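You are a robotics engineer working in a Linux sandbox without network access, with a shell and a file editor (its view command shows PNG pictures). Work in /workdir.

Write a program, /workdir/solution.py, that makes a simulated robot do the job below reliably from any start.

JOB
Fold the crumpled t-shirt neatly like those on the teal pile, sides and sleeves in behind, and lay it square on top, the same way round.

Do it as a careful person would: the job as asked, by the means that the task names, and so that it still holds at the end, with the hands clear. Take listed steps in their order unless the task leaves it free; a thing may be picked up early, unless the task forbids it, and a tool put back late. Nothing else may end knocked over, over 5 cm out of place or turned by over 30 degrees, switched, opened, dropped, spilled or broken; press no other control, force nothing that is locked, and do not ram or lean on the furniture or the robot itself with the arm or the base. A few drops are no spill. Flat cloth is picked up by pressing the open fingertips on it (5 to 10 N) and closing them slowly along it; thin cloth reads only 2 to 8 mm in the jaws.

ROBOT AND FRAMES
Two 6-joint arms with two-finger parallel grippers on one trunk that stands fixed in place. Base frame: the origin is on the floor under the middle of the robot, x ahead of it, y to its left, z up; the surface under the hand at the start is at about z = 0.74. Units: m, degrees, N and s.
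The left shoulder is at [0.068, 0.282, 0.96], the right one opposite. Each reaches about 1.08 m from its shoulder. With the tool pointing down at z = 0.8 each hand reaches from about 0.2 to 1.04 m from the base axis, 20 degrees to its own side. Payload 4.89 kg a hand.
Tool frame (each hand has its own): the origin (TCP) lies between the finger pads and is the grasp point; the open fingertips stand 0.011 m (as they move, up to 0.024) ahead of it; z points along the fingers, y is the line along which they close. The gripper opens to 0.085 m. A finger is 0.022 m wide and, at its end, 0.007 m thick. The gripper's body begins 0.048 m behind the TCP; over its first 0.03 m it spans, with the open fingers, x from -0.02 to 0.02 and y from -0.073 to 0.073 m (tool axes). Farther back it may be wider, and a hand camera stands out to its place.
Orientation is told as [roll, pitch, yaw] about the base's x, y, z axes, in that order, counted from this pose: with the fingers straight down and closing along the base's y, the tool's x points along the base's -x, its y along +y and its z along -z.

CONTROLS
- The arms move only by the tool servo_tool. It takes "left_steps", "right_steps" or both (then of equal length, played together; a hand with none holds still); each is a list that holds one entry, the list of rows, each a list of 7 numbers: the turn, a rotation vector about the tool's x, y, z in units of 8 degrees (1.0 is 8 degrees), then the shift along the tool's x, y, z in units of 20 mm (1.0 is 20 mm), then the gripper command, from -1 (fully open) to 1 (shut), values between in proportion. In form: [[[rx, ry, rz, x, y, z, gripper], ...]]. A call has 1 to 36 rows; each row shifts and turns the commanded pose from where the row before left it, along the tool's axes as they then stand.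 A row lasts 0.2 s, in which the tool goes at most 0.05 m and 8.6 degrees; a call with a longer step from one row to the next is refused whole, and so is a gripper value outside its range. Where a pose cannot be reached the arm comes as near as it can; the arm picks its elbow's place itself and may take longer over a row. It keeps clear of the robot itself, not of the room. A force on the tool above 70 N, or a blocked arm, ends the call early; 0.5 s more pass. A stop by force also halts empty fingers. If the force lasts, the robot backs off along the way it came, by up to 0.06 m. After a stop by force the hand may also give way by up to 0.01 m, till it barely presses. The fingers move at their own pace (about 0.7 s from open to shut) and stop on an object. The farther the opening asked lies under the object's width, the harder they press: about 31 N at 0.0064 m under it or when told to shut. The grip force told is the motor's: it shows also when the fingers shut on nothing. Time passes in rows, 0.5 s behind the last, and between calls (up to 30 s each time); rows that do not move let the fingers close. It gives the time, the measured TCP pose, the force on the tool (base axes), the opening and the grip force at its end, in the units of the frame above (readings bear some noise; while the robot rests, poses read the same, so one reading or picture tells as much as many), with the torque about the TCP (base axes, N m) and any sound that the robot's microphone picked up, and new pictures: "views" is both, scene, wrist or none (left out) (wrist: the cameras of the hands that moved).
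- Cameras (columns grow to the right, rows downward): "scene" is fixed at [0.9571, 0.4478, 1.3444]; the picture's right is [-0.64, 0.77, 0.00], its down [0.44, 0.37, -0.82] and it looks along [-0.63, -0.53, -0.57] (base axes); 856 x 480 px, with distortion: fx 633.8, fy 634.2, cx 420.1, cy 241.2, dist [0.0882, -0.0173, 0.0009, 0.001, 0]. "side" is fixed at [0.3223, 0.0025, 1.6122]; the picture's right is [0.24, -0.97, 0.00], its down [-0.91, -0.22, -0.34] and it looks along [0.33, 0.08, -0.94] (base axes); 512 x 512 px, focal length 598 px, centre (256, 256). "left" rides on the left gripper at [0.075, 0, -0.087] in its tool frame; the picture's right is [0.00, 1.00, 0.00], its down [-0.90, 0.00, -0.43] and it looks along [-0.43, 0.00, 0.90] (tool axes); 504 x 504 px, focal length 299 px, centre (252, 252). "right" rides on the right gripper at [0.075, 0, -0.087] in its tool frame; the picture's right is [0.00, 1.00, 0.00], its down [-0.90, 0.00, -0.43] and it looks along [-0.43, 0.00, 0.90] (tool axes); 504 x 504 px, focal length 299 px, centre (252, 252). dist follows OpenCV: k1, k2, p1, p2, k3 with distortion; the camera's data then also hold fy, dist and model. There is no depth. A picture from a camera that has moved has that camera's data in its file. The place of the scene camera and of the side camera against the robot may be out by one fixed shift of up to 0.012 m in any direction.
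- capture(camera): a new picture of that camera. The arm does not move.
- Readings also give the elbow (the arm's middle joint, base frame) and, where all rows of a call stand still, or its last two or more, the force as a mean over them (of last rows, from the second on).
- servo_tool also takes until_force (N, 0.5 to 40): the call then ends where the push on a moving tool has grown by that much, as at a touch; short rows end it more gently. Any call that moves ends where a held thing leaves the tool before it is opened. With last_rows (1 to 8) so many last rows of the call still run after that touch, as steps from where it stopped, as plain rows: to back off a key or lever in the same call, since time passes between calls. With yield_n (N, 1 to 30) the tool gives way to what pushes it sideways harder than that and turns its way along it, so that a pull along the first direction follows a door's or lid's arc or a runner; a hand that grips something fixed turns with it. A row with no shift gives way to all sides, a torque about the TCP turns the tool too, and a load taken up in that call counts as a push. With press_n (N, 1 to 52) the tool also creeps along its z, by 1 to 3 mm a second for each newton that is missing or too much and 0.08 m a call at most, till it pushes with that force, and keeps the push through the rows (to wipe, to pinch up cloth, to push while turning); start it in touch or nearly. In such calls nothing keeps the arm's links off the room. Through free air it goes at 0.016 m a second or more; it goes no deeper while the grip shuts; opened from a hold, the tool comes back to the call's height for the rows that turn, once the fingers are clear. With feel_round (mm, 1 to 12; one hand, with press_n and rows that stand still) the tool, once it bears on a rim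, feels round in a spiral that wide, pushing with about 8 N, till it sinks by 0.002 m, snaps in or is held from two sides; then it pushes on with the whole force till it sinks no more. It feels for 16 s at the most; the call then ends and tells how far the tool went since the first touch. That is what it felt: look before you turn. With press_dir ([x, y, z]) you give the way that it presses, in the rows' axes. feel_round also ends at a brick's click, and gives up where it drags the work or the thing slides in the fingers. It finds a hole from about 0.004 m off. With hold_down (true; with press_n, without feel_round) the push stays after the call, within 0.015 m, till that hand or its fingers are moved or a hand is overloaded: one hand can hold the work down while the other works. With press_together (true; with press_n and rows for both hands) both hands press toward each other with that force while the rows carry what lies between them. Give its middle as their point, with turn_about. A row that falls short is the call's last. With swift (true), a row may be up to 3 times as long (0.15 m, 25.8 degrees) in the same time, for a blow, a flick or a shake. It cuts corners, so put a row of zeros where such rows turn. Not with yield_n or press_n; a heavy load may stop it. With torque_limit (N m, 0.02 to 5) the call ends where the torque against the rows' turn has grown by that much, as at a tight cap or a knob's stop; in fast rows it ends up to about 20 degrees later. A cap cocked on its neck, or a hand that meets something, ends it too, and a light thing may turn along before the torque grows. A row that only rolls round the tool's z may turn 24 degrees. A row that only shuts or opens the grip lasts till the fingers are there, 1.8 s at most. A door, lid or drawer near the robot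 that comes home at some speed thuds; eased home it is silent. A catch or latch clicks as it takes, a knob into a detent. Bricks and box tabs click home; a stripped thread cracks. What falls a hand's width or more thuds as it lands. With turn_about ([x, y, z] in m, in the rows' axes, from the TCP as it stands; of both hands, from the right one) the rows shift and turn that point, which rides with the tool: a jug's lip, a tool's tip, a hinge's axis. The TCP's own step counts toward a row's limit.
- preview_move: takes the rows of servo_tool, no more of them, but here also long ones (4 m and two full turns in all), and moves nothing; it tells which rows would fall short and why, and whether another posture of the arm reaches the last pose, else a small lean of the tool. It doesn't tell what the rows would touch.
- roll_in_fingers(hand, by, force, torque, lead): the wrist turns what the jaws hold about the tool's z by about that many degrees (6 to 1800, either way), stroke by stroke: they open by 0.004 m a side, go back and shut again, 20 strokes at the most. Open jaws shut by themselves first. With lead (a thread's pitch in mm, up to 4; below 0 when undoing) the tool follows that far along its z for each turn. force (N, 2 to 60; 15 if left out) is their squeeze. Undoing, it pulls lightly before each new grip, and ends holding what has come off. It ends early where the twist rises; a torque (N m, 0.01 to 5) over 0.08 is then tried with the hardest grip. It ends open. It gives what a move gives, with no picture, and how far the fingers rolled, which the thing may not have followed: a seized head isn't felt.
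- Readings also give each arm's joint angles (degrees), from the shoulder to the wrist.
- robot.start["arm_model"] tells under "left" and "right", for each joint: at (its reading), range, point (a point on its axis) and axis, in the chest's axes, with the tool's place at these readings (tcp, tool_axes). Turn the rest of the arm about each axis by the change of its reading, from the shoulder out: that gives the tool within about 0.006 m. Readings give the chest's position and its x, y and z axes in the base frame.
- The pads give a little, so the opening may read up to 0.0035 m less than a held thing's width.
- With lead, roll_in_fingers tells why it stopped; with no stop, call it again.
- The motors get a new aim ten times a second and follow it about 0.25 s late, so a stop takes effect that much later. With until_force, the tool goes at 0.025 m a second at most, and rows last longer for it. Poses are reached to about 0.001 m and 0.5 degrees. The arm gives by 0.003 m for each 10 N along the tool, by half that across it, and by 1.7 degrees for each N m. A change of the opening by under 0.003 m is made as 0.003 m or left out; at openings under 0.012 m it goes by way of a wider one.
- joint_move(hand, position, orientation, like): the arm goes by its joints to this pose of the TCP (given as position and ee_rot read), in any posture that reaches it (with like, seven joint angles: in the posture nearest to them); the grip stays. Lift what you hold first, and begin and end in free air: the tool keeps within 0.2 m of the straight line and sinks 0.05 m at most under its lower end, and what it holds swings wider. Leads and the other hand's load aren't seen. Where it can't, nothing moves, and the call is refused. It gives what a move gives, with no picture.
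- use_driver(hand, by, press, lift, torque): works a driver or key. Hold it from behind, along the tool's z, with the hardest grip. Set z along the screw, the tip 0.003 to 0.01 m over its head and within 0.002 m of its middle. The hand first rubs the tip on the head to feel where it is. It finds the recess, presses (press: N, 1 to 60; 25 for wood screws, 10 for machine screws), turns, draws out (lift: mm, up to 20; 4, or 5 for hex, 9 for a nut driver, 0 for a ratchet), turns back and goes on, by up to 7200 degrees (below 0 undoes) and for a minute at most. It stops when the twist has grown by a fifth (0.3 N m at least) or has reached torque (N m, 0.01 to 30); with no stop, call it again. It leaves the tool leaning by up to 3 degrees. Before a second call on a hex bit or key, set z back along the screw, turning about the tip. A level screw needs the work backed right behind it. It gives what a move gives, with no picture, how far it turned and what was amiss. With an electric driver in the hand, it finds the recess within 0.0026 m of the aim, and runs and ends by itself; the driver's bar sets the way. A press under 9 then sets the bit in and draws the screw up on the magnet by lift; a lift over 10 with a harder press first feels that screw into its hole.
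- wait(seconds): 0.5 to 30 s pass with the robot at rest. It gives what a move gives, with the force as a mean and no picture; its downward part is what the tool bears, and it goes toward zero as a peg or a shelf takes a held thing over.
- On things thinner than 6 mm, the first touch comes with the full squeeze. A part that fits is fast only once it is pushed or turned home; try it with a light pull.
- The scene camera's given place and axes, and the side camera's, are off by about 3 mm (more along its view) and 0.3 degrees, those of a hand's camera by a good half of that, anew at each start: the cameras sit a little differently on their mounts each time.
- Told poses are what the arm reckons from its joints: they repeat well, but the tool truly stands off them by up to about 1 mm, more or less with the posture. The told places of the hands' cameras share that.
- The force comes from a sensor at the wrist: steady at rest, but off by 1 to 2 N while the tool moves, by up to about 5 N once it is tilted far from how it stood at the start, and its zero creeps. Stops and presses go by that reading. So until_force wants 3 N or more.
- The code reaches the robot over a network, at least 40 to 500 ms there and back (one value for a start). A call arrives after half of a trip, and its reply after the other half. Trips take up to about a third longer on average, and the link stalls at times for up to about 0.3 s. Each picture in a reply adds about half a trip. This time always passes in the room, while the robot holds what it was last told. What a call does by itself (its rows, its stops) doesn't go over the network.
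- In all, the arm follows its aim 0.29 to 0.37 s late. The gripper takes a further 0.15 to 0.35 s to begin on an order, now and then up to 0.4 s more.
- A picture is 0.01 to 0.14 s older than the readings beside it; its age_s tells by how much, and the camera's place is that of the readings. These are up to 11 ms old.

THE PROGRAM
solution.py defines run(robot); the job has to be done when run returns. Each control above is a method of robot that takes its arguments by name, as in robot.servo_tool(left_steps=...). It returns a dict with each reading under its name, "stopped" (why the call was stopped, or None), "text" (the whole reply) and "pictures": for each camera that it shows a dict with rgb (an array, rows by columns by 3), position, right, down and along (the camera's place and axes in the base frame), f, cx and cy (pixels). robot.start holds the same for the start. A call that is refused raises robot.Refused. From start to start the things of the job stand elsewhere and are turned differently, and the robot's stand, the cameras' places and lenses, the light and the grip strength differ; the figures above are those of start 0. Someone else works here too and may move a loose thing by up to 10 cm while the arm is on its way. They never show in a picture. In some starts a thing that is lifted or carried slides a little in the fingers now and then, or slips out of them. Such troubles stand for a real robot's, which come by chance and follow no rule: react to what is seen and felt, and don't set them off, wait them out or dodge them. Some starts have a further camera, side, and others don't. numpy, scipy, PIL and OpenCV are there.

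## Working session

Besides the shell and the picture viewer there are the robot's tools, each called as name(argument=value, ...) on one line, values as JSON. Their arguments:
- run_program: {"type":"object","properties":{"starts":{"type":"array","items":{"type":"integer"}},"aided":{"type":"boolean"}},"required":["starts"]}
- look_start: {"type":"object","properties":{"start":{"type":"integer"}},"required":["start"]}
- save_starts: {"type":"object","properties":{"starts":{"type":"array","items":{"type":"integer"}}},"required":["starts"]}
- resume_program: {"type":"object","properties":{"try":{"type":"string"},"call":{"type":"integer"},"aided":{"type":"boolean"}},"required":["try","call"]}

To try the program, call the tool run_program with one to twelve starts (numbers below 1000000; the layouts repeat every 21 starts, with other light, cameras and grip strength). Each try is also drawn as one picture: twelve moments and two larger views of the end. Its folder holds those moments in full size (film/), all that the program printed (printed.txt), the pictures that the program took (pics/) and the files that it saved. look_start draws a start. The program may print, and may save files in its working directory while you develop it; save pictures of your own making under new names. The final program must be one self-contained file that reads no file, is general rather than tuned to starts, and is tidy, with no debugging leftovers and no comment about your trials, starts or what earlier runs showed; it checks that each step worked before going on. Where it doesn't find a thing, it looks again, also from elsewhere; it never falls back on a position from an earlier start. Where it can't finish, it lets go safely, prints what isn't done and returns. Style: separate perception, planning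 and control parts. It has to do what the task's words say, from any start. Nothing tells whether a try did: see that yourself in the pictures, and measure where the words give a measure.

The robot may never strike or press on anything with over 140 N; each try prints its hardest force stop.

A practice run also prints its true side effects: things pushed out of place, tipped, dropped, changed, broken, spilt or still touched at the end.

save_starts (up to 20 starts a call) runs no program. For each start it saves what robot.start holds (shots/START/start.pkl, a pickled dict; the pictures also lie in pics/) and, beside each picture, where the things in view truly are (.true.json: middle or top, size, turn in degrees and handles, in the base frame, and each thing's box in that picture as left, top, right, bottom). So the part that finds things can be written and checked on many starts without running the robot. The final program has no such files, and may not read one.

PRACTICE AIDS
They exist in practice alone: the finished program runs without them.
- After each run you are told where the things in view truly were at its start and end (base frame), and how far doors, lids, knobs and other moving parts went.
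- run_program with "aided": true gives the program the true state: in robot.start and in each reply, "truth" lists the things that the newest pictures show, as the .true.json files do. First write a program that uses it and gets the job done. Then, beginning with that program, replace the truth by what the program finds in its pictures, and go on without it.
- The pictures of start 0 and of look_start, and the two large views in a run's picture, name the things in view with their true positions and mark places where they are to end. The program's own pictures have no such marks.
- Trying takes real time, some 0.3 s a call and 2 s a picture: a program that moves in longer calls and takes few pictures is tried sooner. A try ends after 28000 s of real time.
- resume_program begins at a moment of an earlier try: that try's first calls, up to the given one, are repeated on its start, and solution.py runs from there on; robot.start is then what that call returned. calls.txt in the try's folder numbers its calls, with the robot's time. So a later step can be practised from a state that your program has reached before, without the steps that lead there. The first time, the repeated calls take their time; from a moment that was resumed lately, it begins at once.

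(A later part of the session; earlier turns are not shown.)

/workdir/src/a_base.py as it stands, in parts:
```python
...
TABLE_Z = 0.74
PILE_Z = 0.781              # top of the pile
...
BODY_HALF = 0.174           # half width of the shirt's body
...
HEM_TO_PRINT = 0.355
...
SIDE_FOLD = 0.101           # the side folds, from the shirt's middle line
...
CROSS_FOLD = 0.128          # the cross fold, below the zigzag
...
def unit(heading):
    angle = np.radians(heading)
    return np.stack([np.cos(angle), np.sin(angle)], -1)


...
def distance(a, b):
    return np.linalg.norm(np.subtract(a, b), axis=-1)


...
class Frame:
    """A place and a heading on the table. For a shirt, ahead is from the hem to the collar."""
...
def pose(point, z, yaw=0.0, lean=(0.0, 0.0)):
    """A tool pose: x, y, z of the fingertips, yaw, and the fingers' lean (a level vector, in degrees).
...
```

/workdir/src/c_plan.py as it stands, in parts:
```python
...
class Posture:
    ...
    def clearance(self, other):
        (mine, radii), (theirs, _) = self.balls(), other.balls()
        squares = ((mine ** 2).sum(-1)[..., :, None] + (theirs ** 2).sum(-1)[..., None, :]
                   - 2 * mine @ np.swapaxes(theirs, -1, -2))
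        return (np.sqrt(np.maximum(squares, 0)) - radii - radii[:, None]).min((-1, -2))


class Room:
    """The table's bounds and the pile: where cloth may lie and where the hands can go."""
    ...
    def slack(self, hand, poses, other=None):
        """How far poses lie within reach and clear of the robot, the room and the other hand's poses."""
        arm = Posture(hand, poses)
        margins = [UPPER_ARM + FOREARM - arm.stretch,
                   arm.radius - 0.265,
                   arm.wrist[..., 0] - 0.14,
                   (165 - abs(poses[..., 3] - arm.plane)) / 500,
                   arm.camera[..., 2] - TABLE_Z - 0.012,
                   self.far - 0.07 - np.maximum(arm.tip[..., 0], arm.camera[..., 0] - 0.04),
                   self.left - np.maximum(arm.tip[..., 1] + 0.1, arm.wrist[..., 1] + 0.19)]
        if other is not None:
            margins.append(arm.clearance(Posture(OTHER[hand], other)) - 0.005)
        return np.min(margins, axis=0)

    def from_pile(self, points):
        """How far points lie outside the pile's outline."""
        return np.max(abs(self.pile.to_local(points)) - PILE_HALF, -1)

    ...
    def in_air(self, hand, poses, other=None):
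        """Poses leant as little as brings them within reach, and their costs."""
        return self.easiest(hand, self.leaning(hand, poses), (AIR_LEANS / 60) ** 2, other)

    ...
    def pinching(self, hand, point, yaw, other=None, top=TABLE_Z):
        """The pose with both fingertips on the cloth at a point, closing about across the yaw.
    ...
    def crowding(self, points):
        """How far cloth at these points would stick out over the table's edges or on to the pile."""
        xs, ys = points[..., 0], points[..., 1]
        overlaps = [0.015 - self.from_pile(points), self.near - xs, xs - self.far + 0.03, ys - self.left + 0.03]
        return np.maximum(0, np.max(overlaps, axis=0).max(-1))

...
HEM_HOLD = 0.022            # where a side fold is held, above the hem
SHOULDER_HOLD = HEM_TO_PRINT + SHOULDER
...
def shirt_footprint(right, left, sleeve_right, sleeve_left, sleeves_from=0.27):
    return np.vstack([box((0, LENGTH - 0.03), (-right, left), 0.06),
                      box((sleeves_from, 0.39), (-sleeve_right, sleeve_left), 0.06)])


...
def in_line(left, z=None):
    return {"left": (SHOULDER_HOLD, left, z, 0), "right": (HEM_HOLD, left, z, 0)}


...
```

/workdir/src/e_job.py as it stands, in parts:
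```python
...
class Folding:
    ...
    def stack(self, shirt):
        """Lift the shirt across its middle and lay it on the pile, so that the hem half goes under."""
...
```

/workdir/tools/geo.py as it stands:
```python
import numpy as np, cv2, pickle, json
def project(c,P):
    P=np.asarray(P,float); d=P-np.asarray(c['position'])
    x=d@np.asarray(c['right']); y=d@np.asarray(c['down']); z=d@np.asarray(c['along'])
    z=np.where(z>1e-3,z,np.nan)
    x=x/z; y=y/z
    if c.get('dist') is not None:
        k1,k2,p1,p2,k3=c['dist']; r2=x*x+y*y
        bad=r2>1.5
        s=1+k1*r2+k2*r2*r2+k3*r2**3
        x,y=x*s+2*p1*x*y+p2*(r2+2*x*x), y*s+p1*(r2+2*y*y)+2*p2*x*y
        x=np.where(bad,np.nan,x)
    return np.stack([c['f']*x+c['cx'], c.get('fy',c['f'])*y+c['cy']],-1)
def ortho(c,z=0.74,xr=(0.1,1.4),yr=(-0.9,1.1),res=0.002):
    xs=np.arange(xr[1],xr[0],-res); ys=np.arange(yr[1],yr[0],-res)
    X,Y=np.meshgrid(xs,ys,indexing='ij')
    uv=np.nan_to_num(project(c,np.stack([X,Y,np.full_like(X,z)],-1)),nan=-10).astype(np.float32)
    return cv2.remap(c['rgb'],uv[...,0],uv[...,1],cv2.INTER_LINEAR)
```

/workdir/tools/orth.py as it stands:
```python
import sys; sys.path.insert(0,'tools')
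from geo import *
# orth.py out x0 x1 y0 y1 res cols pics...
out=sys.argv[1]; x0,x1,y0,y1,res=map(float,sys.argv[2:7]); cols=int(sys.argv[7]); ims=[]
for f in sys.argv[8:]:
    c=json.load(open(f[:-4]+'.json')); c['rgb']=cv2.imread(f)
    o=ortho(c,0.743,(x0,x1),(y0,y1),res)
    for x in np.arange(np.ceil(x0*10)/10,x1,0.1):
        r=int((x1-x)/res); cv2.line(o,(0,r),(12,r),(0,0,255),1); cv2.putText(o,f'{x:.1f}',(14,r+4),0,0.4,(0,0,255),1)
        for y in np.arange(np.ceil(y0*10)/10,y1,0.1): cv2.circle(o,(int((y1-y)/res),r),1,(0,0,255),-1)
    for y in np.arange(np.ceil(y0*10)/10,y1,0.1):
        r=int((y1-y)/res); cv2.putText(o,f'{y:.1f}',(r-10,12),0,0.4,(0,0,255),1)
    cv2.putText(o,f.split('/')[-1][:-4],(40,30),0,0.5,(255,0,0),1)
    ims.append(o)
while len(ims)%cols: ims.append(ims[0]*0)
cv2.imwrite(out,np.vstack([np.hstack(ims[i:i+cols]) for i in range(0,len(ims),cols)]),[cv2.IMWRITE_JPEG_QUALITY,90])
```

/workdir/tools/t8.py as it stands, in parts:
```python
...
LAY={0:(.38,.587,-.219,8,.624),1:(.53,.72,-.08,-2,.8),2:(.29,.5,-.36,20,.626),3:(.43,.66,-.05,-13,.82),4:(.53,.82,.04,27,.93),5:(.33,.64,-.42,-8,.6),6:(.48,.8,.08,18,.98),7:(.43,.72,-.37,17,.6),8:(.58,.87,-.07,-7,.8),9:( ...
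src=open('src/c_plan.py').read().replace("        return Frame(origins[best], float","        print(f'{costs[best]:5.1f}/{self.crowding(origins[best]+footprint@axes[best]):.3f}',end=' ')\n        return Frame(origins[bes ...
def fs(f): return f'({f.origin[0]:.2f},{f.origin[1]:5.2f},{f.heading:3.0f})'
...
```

View /workdir/view/a.jpg

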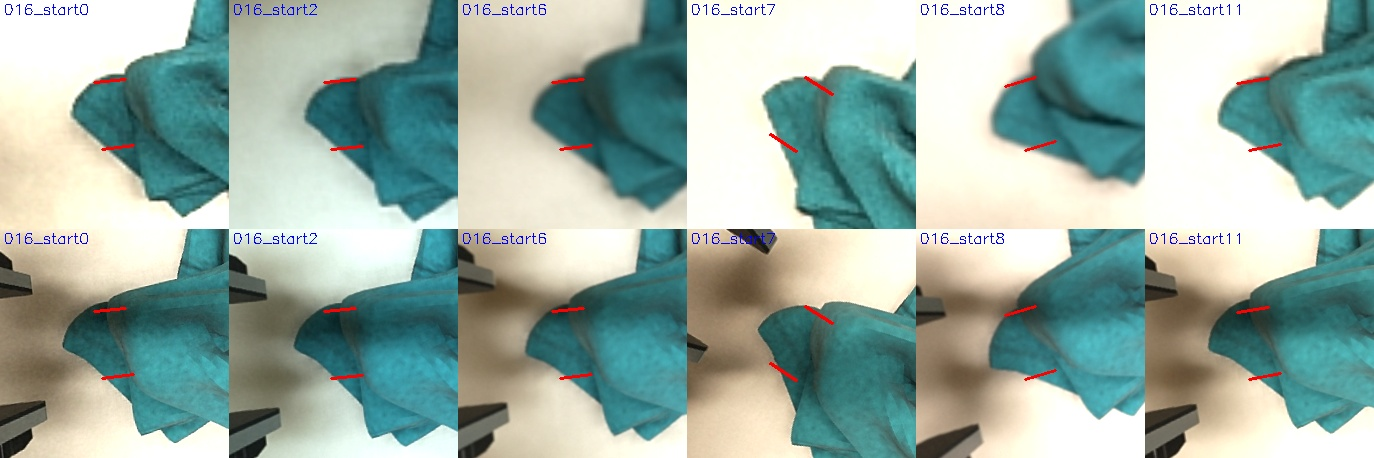

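```bash
cd /workdir && python3 - <<'E'
import re
s=open('src/c_plan.py').read()
s=s.replace("""                   arm.camera[..., 2] - TABLE_Z - 0.012,
""","""                   arm.camera[..., 2] - TABLE_Z - 0.012,
""")
s=s.replace("""        if other is not None:
            margins.append(arm.clearance(""","""        if self.pile is not None:
            margins.append(np.maximum(arm.camera[..., 2] - PILE_Z - 0.005, self.from_pile(arm.camera[..., :2]) - 0.025))
        if other is not None:
            margins.append(arm.clearance(""")
open('src/c_plan.py','w').write(s)
E
cat > tools/t13.py <<'E'
import sys,time
exec(''.join(open(f'src/{f}.py').read() for f in('a_base','b_see','c_plan')))
exec([l for l in open('tools/t8.py') if l.startswith('LAY=')][0])
SH=0.082
def ev(r,heading):
    footprint = shirt_footprint(SIDE_FOLD + 0.015, BODY_HALF-0.03, SIDE_FOLD + 0.015, BODY_HALF + 0.03) - (0.005, 0)
    F=HEM_TO_PRINT-CROSS_FOLD
    moments = [(1,{'left':(F,SH+.012,None,-90),'right':(F,-SH+.012,None,90)}),(1, in_line(-SIDE_FOLD - 0.01, 0.76)), (1, in_line(SIDE_FOLD)),
               (0.5, {'left':(SHOULDER_HOLD,.275,1.1,0),'right':(HEM_HOLD,.17,1.1,0)}), (0.5, in_line(-0.07, 0.91))]
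    xs = max(r.near, 0.36) + np.arange(0.0, 0.24, 0.005)
    ys = max(r.pile.origin[1], -0.3) + np.arange(0.1, 0.46, 0.005)
    x,y=(v.ravel() for v in np.meshgrid(xs,ys)); o=np.stack([x,y],-1); ax=np.stack([unit(heading),unit(heading+90)])
    cloth=o[:,None]+footprint@ax; cr=r.crowding(cloth); k=cr<0.001
    if not k.any(): return 'none'
    o=o[k]; o=o[np.argsort(distance(o+footprint.mean(0)@ax,(0.5,0)))[:60]]; C=[]; P=[]
    for w,places in moments:
        other=None; c=0
        for hand,(a,l,z,yaw) in places.items():
            p=o+(a,l)@ax; h=np.full(len(p),heading+yaw)
            other,cost=r.pinching(hand,p,h,other) if z is None else r.in_air(hand,pose(p,z,h),other); c=c+cost
        C.append(c); P.append(np.c_[other[:,3]-h,distance(other[:,4:],0),distance(other[:,:2],(.06,-.42))])
    C=np.array(C); b=C.sum(0).argmin()
    return f'({o[b,0]:.3f},{o[b,1]:5.3f}) '+' | '.join(f'{c:4.0f} yaw{p[b,0]:4.0f} ln{p[b,1]:3.0f} d{p[b,2]:.2f}' for c,p in zip(C[:,b],P))
for k in [int(a) for a in sys.argv[1:]] or LAY:
    x0,px,py,a,w=LAY[k]; r=Room(x0,x0+.76,w,Frame((px,py),a)); print('layout',k,LAY[k])
    for h in (-5,0,5,10,15,20,25,30): print('   %3d'%h,ev(r,h))
E
python3 tools/t13.py 6 4 17 8 12 13 1
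```

```text
layout 6 (0.48, 0.8, 0.08, 18, 0.98)
    -5 (0.500,0.385)    2 yaw -25 ln 16 d0.97 |    0 yaw   0 ln  5 d0.83 |    5 yaw 205 ln 45 d1.02 |   29 yaw   0 ln 75 d1.08 |    1 yaw   0 ln 45 d0.86
     0 (0.490,0.360)    2 yaw -25 ln 16 d0.97 |    0 yaw   0 ln  0 d0.81 |    3 yaw  25 ln 24 d0.99 |   20 yaw   0 ln 75 d1.05 |    0 yaw   0 ln 40 d0.84
     5 (0.515,0.325)    2 yaw -25 ln 16 d0.98 |    0 yaw   0 ln 25 d0.80 |    1 yaw   0 ln 30 d0.97 |    9 yaw   0 ln 75 d1.03 |    0 yaw   0 ln 40 d0.83
    10 (0.515,0.290)    2 yaw -25 ln 16 d0.97 |    0 yaw   0 ln 15 d0.78 |    0 yaw   0 ln  8 d0.93 |    2 yaw   0 ln 75 d0.99 |    0 yaw   0 ln 30 d0.81
    15 (0.545,0.265)    5 yaw-205 ln 38 d0.99 |    0 yaw   0 ln  0 d0.79 |    0 yaw   0 ln  8 d0.92 |    1 yaw   0 ln 70 d0.97 |    0 yaw   0 ln  0 d0.81
    20 (0.550,0.250)    5 yaw-205 ln 38 d1.00 |    0 yaw   0 ln  0 d0.79 |    0 yaw   0 ln  0 d0.91 |    1 yaw   0 ln 70 d0.95 |    0 yaw   0 ln  0 d0.81
    25 (0.545,0.245)    5 yaw-205 ln 38 d1.00 |    0 yaw   0 ln  0 d0.80 |    0 yaw   0 ln  0 d0.89 |    1 yaw   0 ln 65 d0.93 |    0 yaw   0 ln  0 d0.81
    30 (0.560,0.240)   14 yaw-205 ln 45 d1.02 |    0 yaw   0 ln  0 d0.81 |    0 yaw   0 ln  0 d0.89 |    1 yaw   0 ln 45 d0.93 |    0 yaw   0 ln  0 d0.82
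layout 4 (0.53, 0.82, 0.04, 27, 0.93)
    -5 (0.565,0.350)    3 yaw-180 ln 38 d0.99 |    0 yaw   0 ln 35 d0.84 |    5 yaw 205 ln 38 d1.02 |   28 yaw   0 ln 75 d1.08 |    1 yaw   0 ln 50 d0.87
     0 (0.580,0.330)    3 yaw-180 ln 38 d1.01 |    0 yaw   0 ln 30 d0.84 |    5 yaw 205 ln 45 d1.01 |   16 yaw   0 ln 75 d1.07 |    1 yaw   0 ln 40 d0.87
     5 (0.580,0.290)    3 yaw-180 ln 45 d1.00 |    0 yaw   0 ln  5 d0.82 |    3 yaw 180 ln 38 d0.97 |    2 yaw   0 ln 75 d1.03 |    0 yaw   0 ln 10 d0.84
    10 (0.570,0.305)    5 yaw-205 ln 38 d1.02 |    0 yaw   0 ln  0 d0.83 |    9 yaw 205 ln 45 d0.97 |    2 yaw   0 ln 75 d1.03 |    0 yaw   0 ln 25 d0.86
    15 (0.610,0.250)    5 yaw-205 ln 45 d1.03 |    0 yaw   0 ln  0 d0.83 |    3 yaw 180 ln 45 d0.95 |    1 yaw   0 ln 60 d0.99 |    0 yaw   0 ln  0 d0.85
    20 (0.585,0.225)    5 yaw-205 ln 38 d1.01 |    0 yaw   0 ln  0 d0.80 |    0 yaw   0 ln  0 d0.91 |    1 yaw   0 ln 60 d0.95 |    0 yaw   0 ln  0 d0.82
    25 (0.595,0.205)    5 yaw-205 ln 45 d1.01 |    0 yaw   0 ln  0 d0.80 |    0 yaw   0 ln  0 d0.89 |    1 yaw   0 ln 50 d0.92 |    0 yaw   0 ln  0 d0.82
    30 (0.610,0.205)   34 yaw-205 ln 45 d1.03 |    0 yaw   0 ln  0 d0.83 |    0 yaw   0 ln  0 d0.89 |    1 yaw   0 ln 55 d0.92 |    0 yaw   0 ln  0 d0.83
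layout 17 (0.53, 0.7, 0.05, -3, 0.93)
    -5 (0.570,0.305)    2 yaw -25 ln 16 d0.97 |    0 yaw   0 ln 30 d0.80 |    5 yaw 205 ln 45 d0.99 |   14 yaw   0 ln 75 d1.05 |    1 yaw   0 ln 45 d0.84
     0 (0.535,0.295)    0 yaw   0 ln 16 d0.95 |    0 yaw   0 ln 30 d0.78 |    3 yaw 180 ln 38 d0.96 |    8 yaw   0 ln 75 d1.02 |    0 yaw   0 ln 40 d0.81
     5 (0.580,0.295)    3 yaw-180 ln 45 d1.00 |    0 yaw   0 ln  5 d0.82 |    3 yaw 180 ln 38 d0.98 |    2 yaw   0 ln 75 d1.03 |    0 yaw   0 ln 15 d0.85
    10 (0.600,0.305)    5 yaw-205 ln 45 d1.04 |    0 yaw   0 ln  0 d0.85 |    4 yaw 180 ln 45 d0.99 |    2 yaw   0 ln 75 d1.04 |    0 yaw   0 ln  0 d0.87
    15 (0.575,0.295)    5 yaw-205 ln 45 d1.03 |    0 yaw   0 ln  0 d0.83 |    9 yaw  25 ln 38 d0.96 |    4 yaw   0 ln 75 d1.01 |    0 yaw   0 ln  0 d0.86
    20 (0.595,0.290)   30 yaw -25 ln 45 d1.06 |    0 yaw   0 ln  0 d0.85 |    5 yaw 155 ln 45 d0.97 |    1 yaw   0 ln 70 d1.01 |    0 yaw   0 ln  0 d0.87
    25 (0.595,0.285)   48 yaw -25 ln 45 d1.07 |    0 yaw   0 ln  0 d0.86 |    1 yaw   0 ln 30 d0.95 |    1 yaw   0 ln 65 d0.99 |    0 yaw   0 ln  0 d0.87
    30 (0.610,0.280)   77 yaw -25 ln 45 d1.09 |    0 yaw   0 ln  0 d0.88 |    1 yaw   0 ln 24 d0.95 |    1 yaw   0 ln 70 d0.99 |    0 yaw   0 ln  5 d0.89
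layout 8 (0.58, 0.87, -0.07, -7, 0.8)
    -5 (0.600,0.220)    0 yaw   0 ln 16 d0.94 |    0 yaw   0 ln  0 d0.76 |    4 yaw 180 ln 45 d0.93 |    1 yaw   0 ln 40 d0.99 |    0 yaw   0 ln  0 d0.79
     0 (0.600,0.185)    0 yaw   0 ln 16 d0.94 |    0 yaw   0 ln  0 d0.75 |    2 yaw -25 ln  8 d0.90 |    0 yaw   0 ln 30 d0.96 |    0 yaw   0 ln  0 d0.78
     5 (0.600,0.170)    0 yaw   0 ln 16 d0.94 |    0 yaw   0 ln  0 d0.75 |    4 yaw -25 ln 16 d0.89 |    0 yaw   0 ln 30 d0.94 |    0 yaw   0 ln  0 d0.77
    10 (0.625,0.150)    2 yaw -25 ln 16 d0.97 |    0 yaw   0 ln  0 d0.76 |    0 yaw   0 ln  0 d0.88 |    0 yaw   0 ln 25 d0.93 |    0 yaw   0 ln  0 d0.78
    15 (0.625,0.155)    5 yaw-205 ln 38 d0.98 |    0 yaw   0 ln  0 d0.78 |    0 yaw   0 ln  8 d0.88 |    0 yaw   0 ln 25 d0.92 |    0 yaw   0 ln  0 d0.79
    20 (0.635,0.140)    5 yaw-205 ln 38 d0.99 |    0 yaw   0 ln  0 d0.78 |    0 yaw   0 ln  0 d0.87 |    0 yaw   0 ln 20 d0.90 |    0 yaw   0 ln  0 d0.80
    25 (0.645,0.125)    5 yaw-205 ln 45 d1.00 |    0 yaw   0 ln  0 d0.79 |    0 yaw   0 ln  0 d0.86 |    0 yaw   0 ln 15 d0.89 |    0 yaw   0 ln  0 d0.80
    30 (0.660,0.145)   46 yaw -25 ln 45 d1.04 |    0 yaw   0 ln  0 d0.83 |    0 yaw   0 ln  0 d0.87 |    0 yaw   0 ln 20 d0.90 |    0 yaw   0 ln  0 d0.83
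layout 12 (0.48, 0.81, -0.06, 25, 0.83)
    -5 (0.520,0.250)    0 yaw   0 ln  8 d0.89 |    0 yaw   0 ln 30 d0.73 |    3 yaw 180 ln 38 d0.91 |    2 yaw   0 ln 75 d0.97 |    0 yaw   0 ln 35 d0.76
     0 (0.485,0.220)    0 yaw   0 ln  8 d0.87 |    0 yaw   0 ln  5 d0.69 |    0 yaw   0 ln  0 d0.87 |    2 yaw   0 ln 75 d0.93 |    0 yaw   0 ln 25 d0.72
     5 (0.510,0.190)    0 yaw   0 ln  8 d0.88 |    0 yaw   0 ln  0 d0.70 |    0 yaw   0 ln  0 d0.85 |    1 yaw   0 ln 65 d0.91 |    0 yaw   0 ln  0 d0.72
    10 (0.540,0.165)    0 yaw   0 ln  8 d0.91 |    0 yaw   0 ln  0 d0.71 |    0 yaw   0 ln  0 d0.84 |    1 yaw   0 ln 55 d0.89 |    0 yaw   0 ln  0 d0.73
    15 (0.540,0.140)    0 yaw   0 ln  8 d0.90 |    0 yaw   0 ln  0 d0.70 |    0 yaw   0 ln  0 d0.82 |    1 yaw   0 ln 45 d0.86 |    0 yaw   0 ln  0 d0.72
    20 (0.535,0.105)    0 yaw   0 ln  8 d0.89 |    0 yaw   0 ln  0 d0.68 |    0 yaw   0 ln  0 d0.78 |    0 yaw   0 ln 15 d0.82 |    0 yaw   0 ln  0 d0.70
    25 (0.545,0.095)    0 yaw   0 ln  8 d0.90 |    0 yaw   0 ln  0 d0.70 |    0 yaw   0 ln  0 d0.77 |    0 yaw   0 ln  5 d0.80 |    0 yaw   0 ln  0 d0.71
    30 (0.560,0.085)    1 yaw   0 ln 16 d0.92 |    0 yaw   0 ln  0 d0.71 |    0 yaw   0 ln  0 d0.76 |    0 yaw   0 ln  0 d0.79 |    0 yaw   0 ln  0 d0.72
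layout 13 (0.42, 0.65, 0.01, -14, 0.88)
    -5 (0.490,0.280)    0 yaw   0 ln  8 d0.89 |    0 yaw   0 ln 20 d0.74 |    0 yaw   0 ln  8 d0.92 |    7 yaw   0 ln 75 d0.99 |    0 yaw   0 ln 40 d0.77
     0 (0.480,0.270)    0 yaw   0 ln  8 d0.90 |    0 yaw   0 ln  0 d0.73 |    0 yaw   0 ln  0 d0.91 |    6 yaw   0 ln 75 d0.97 |    0 yaw   0 ln 30 d0.76
     5 (0.470,0.270)    0 yaw   0 ln  8 d0.91 |    0 yaw   0 ln  0 d0.73 |    0 yaw   0 ln  0 d0.90 |    2 yaw   0 ln 75 d0.96 |    0 yaw   0 ln 25 d0.76
    10 (0.450,0.255)    0 yaw   0 ln  8 d0.90 |    0 yaw   0 ln  0 d0.71 |    0 yaw   0 ln  0 d0.87 |    1 yaw   0 ln 70 d0.93 |    0 yaw   0 ln 20 d0.74
    15 (0.465,0.245)    0 yaw   0 ln  8 d0.92 |    0 yaw   0 ln  0 d0.72 |    0 yaw   0 ln  0 d0.87 |    1 yaw   0 ln 60 d0.92 |    0 yaw   0 ln  0 d0.75
    20 (0.475,0.250)    1 yaw   0 ln 24 d0.94 |    0 yaw   0 ln  0 d0.74 |    0 yaw   0 ln  0 d0.87 |    1 yaw   0 ln 55 d0.92 |    0 yaw   0 ln  0 d0.77
    25 (0.485,0.240)    2 yaw -25 ln 16 d0.96 |    0 yaw   0 ln  0 d0.75 |    0 yaw   0 ln  0 d0.86 |    1 yaw   0 ln 45 d0.90 |    0 yaw   0 ln  0 d0.77
    30 (0.505,0.275)    5 yaw-205 ln 38 d1.01 |    0 yaw   0 ln  0 d0.80 |    0 yaw   0 ln  0 d0.89 |    0 yaw   0 ln 25 d0.93 |    0 yaw   0 ln  0 d0.82
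layout 1 (0.53, 0.72, -0.08, -2, 0.8)
    -5 (0.550,0.180)    0 yaw   0 ln  8 d0.87 |    0 yaw   0 ln  0 d0.70 |    2 yaw -25 ln 16 d0.87 |    0 yaw   0 ln 30 d0.93 |    0 yaw   0 ln  0 d0.73
     0 (0.555,0.165)    0 yaw   0 ln  8 d0.89 |    0 yaw   0 ln  0 d0.70 |    0 yaw   0 ln 16 d0.86 |    1 yaw   0 ln 65 d0.92 |    0 yaw   0 ln  0 d0.73
     5 (0.570,0.160)    0 yaw   0 ln  8 d0.91 |    0 yaw   0 ln  0 d0.72 |    0 yaw   0 ln  8 d0.86 |    0 yaw   0 ln 30 d0.91 |    0 yaw   0 ln  0 d0.74
    10 (0.560,0.155)    0 yaw   0 ln  8 d0.92 |    0 yaw   0 ln  0 d0.72 |    0 yaw   0 ln 16 d0.85 |    2 yaw   0 ln 75 d0.89 |    0 yaw   0 ln  0 d0.74
    15 (0.575,0.160)    2 yaw -25 ln 16 d0.94 |    0 yaw   0 ln  0 d0.74 |    0 yaw   0 ln  0 d0.85 |    1 yaw   0 ln 50 d0.90 |    0 yaw   0 ln  0 d0.76
    20 (0.590,0.190)    3 yaw -25 ln 30 d0.99 |    0 yaw   0 ln  0 d0.78 |    0 yaw   0 ln  0 d0.88 |    0 yaw   0 ln 40 d0.92 |    0 yaw   0 ln  0 d0.80
    25 (0.600,0.160)    3 yaw -25 ln 30 d0.99 |    0 yaw   0 ln  0 d0.78 |    0 yaw   0 ln  0 d0.86 |    0 yaw   0 ln 15 d0.89 |    0 yaw   0 ln  0 d0.79
    30 (0.610,0.150)    5 yaw-205 ln 45 d1.00 |    0 yaw   0 ln  0 d0.79 |    0 yaw   0 ln  0 d0.85 |    0 yaw   0 ln 15 d0.87 |    0 yaw   0 ln  0 d0.80
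```

```bash
cd /workdir && python3 tools/orth.py view/a.jpg 0.42 1.0 0.05 0.75 0.0016 3 runs/016_start6/pics/040_left.png runs/016_start8/pics/041_left.png runs/016_start6/pics/026_left.png; python3 tools/t8.py
```

```text
0:   0.1/0.000 (0.48, 0.02, 40) |   0.1/0.000 (0.39, 0.17,  0) 0.34 0.48 |   0.1/0.000 (0.60,-0.04, 70) left 3.1
1:   0.8/0.000 (0.63, 0.17, 40) |   1.9/0.000 (0.54, 0.29,  0) 0.34 0.42 |   0.7/0.000 (0.72, 0.09, 70) left 2.7
2:   0.0/0.000 (0.43,-0.05, 40) |   0.0/0.000 (0.40, 0.09,  0) 0.34 0.48 |   0.0/0.000 (0.58,-0.15, 70) left 3.0
3:   0.6/0.000 (0.55, 0.20, 40) |   0.7/0.000 (0.44, 0.34,  0) 0.34 0.48 |   0.6/0.000 (0.65, 0.11, 70) left 2.9
4:   1.2/0.000 (0.63, 0.23, 40) |   8.9/0.000 (0.54, 0.46,  0) 0.34 0.30 |   1.6/0.000 (0.71, 0.21, 80) left 2.6
5:   0.0/0.000 (0.43,-0.05, 40) |   0.0/0.000 (0.40, 0.09,  0) 0.34 0.48 |   0.0/0.000 (0.58,-0.15, 70) right 2.5
6:   1.2/0.000 (0.56, 0.27, 30) |   4.4/0.000 (0.49, 0.48,  0) 0.34 0.32 |   1.5/0.000 (0.66, 0.26, 70) left 2.5
7:   0.1/0.000 (0.53,-0.06, 40) |   0.0/0.000 (0.44, 0.07,  0) 0.34 0.48 |   0.0/0.000 (0.60,-0.15, 70) right 2.7
8:   1.3/0.000 (0.68, 0.18, 50) |   3.7/0.000 (0.59, 0.32,  0) 0.34 0.36 |   0.9/0.000 (0.76, 0.09, 80) left 2.3
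9:   0.1/0.000 (0.39, 0.01, 40) |   0.0/0.000 (0.40, 0.12,  0) 0.34 0.48 |   0.1/0.000 (0.62,-0.08, 70) left 2.2
10:   0.4/0.000 (0.54, 0.15, 40) |   0.5/0.000 (0.45, 0.30,  0) 0.34 0.48 |   0.5/0.000 (0.61, 0.10, 70) left 2.6
11:   0.0/0.000 (0.43,-0.05, 40) |   0.0/0.000 (0.37, 0.09,  0) 0.34 0.48 |   0.0/0.000 (0.58,-0.15, 70) left 2.2
12:   0.4/0.000 (0.58, 0.11, 40) |   1.8/0.000 (0.49, 0.36,  0) 0.34 0.43 |   0.6/0.000 (0.66, 0.11, 70) left 1.8
13:   0.9/0.000 (0.55, 0.26, 40) |   1.2/0.000 (0.47, 0.43,-10) 0.34 0.48 |   0.9/0.000 (0.64, 0.17, 70) left 2.0
14:   0.6/0.000 (0.64, 0.10, 40) |   1.2/0.000 (0.55, 0.22,  0) 0.34 0.45 |   0.5/0.000 (0.72, 0.04, 70) left 2.2
15:   0.0/0.000 (0.45,-0.05, 40) |   0.0/0.000 (0.40, 0.07,  0) 0.34 0.48 |   0.0/0.000 (0.59,-0.15, 70) left 2.2
16:   0.6/0.000 (0.59, 0.17, 40) |   1.0/0.000 (0.50, 0.29,  0) 0.34 0.46 |   0.6/0.000 (0.67, 0.09, 70) left 1.8
17:   1.8/0.000 (0.63, 0.30, 40) |   7.0/0.000 (0.57, 0.43, -5) 0.34 0.32 |   1.5/0.000 (0.71, 0.22, 70) left 1.8
18:   0.0/0.000 (0.45,-0.06, 40) |   0.0/0.000 (0.40, 0.09,  0) 0.34 0.48 |   0.0/0.000 (0.58,-0.15, 70) left 1.7
19:   0.0/0.000 (0.48,-0.05, 40) |   0.0/0.000 (0.39, 0.07,  0) 0.34 0.48 |   0.0/0.000 (0.58,-0.15, 70) left 1.9
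```

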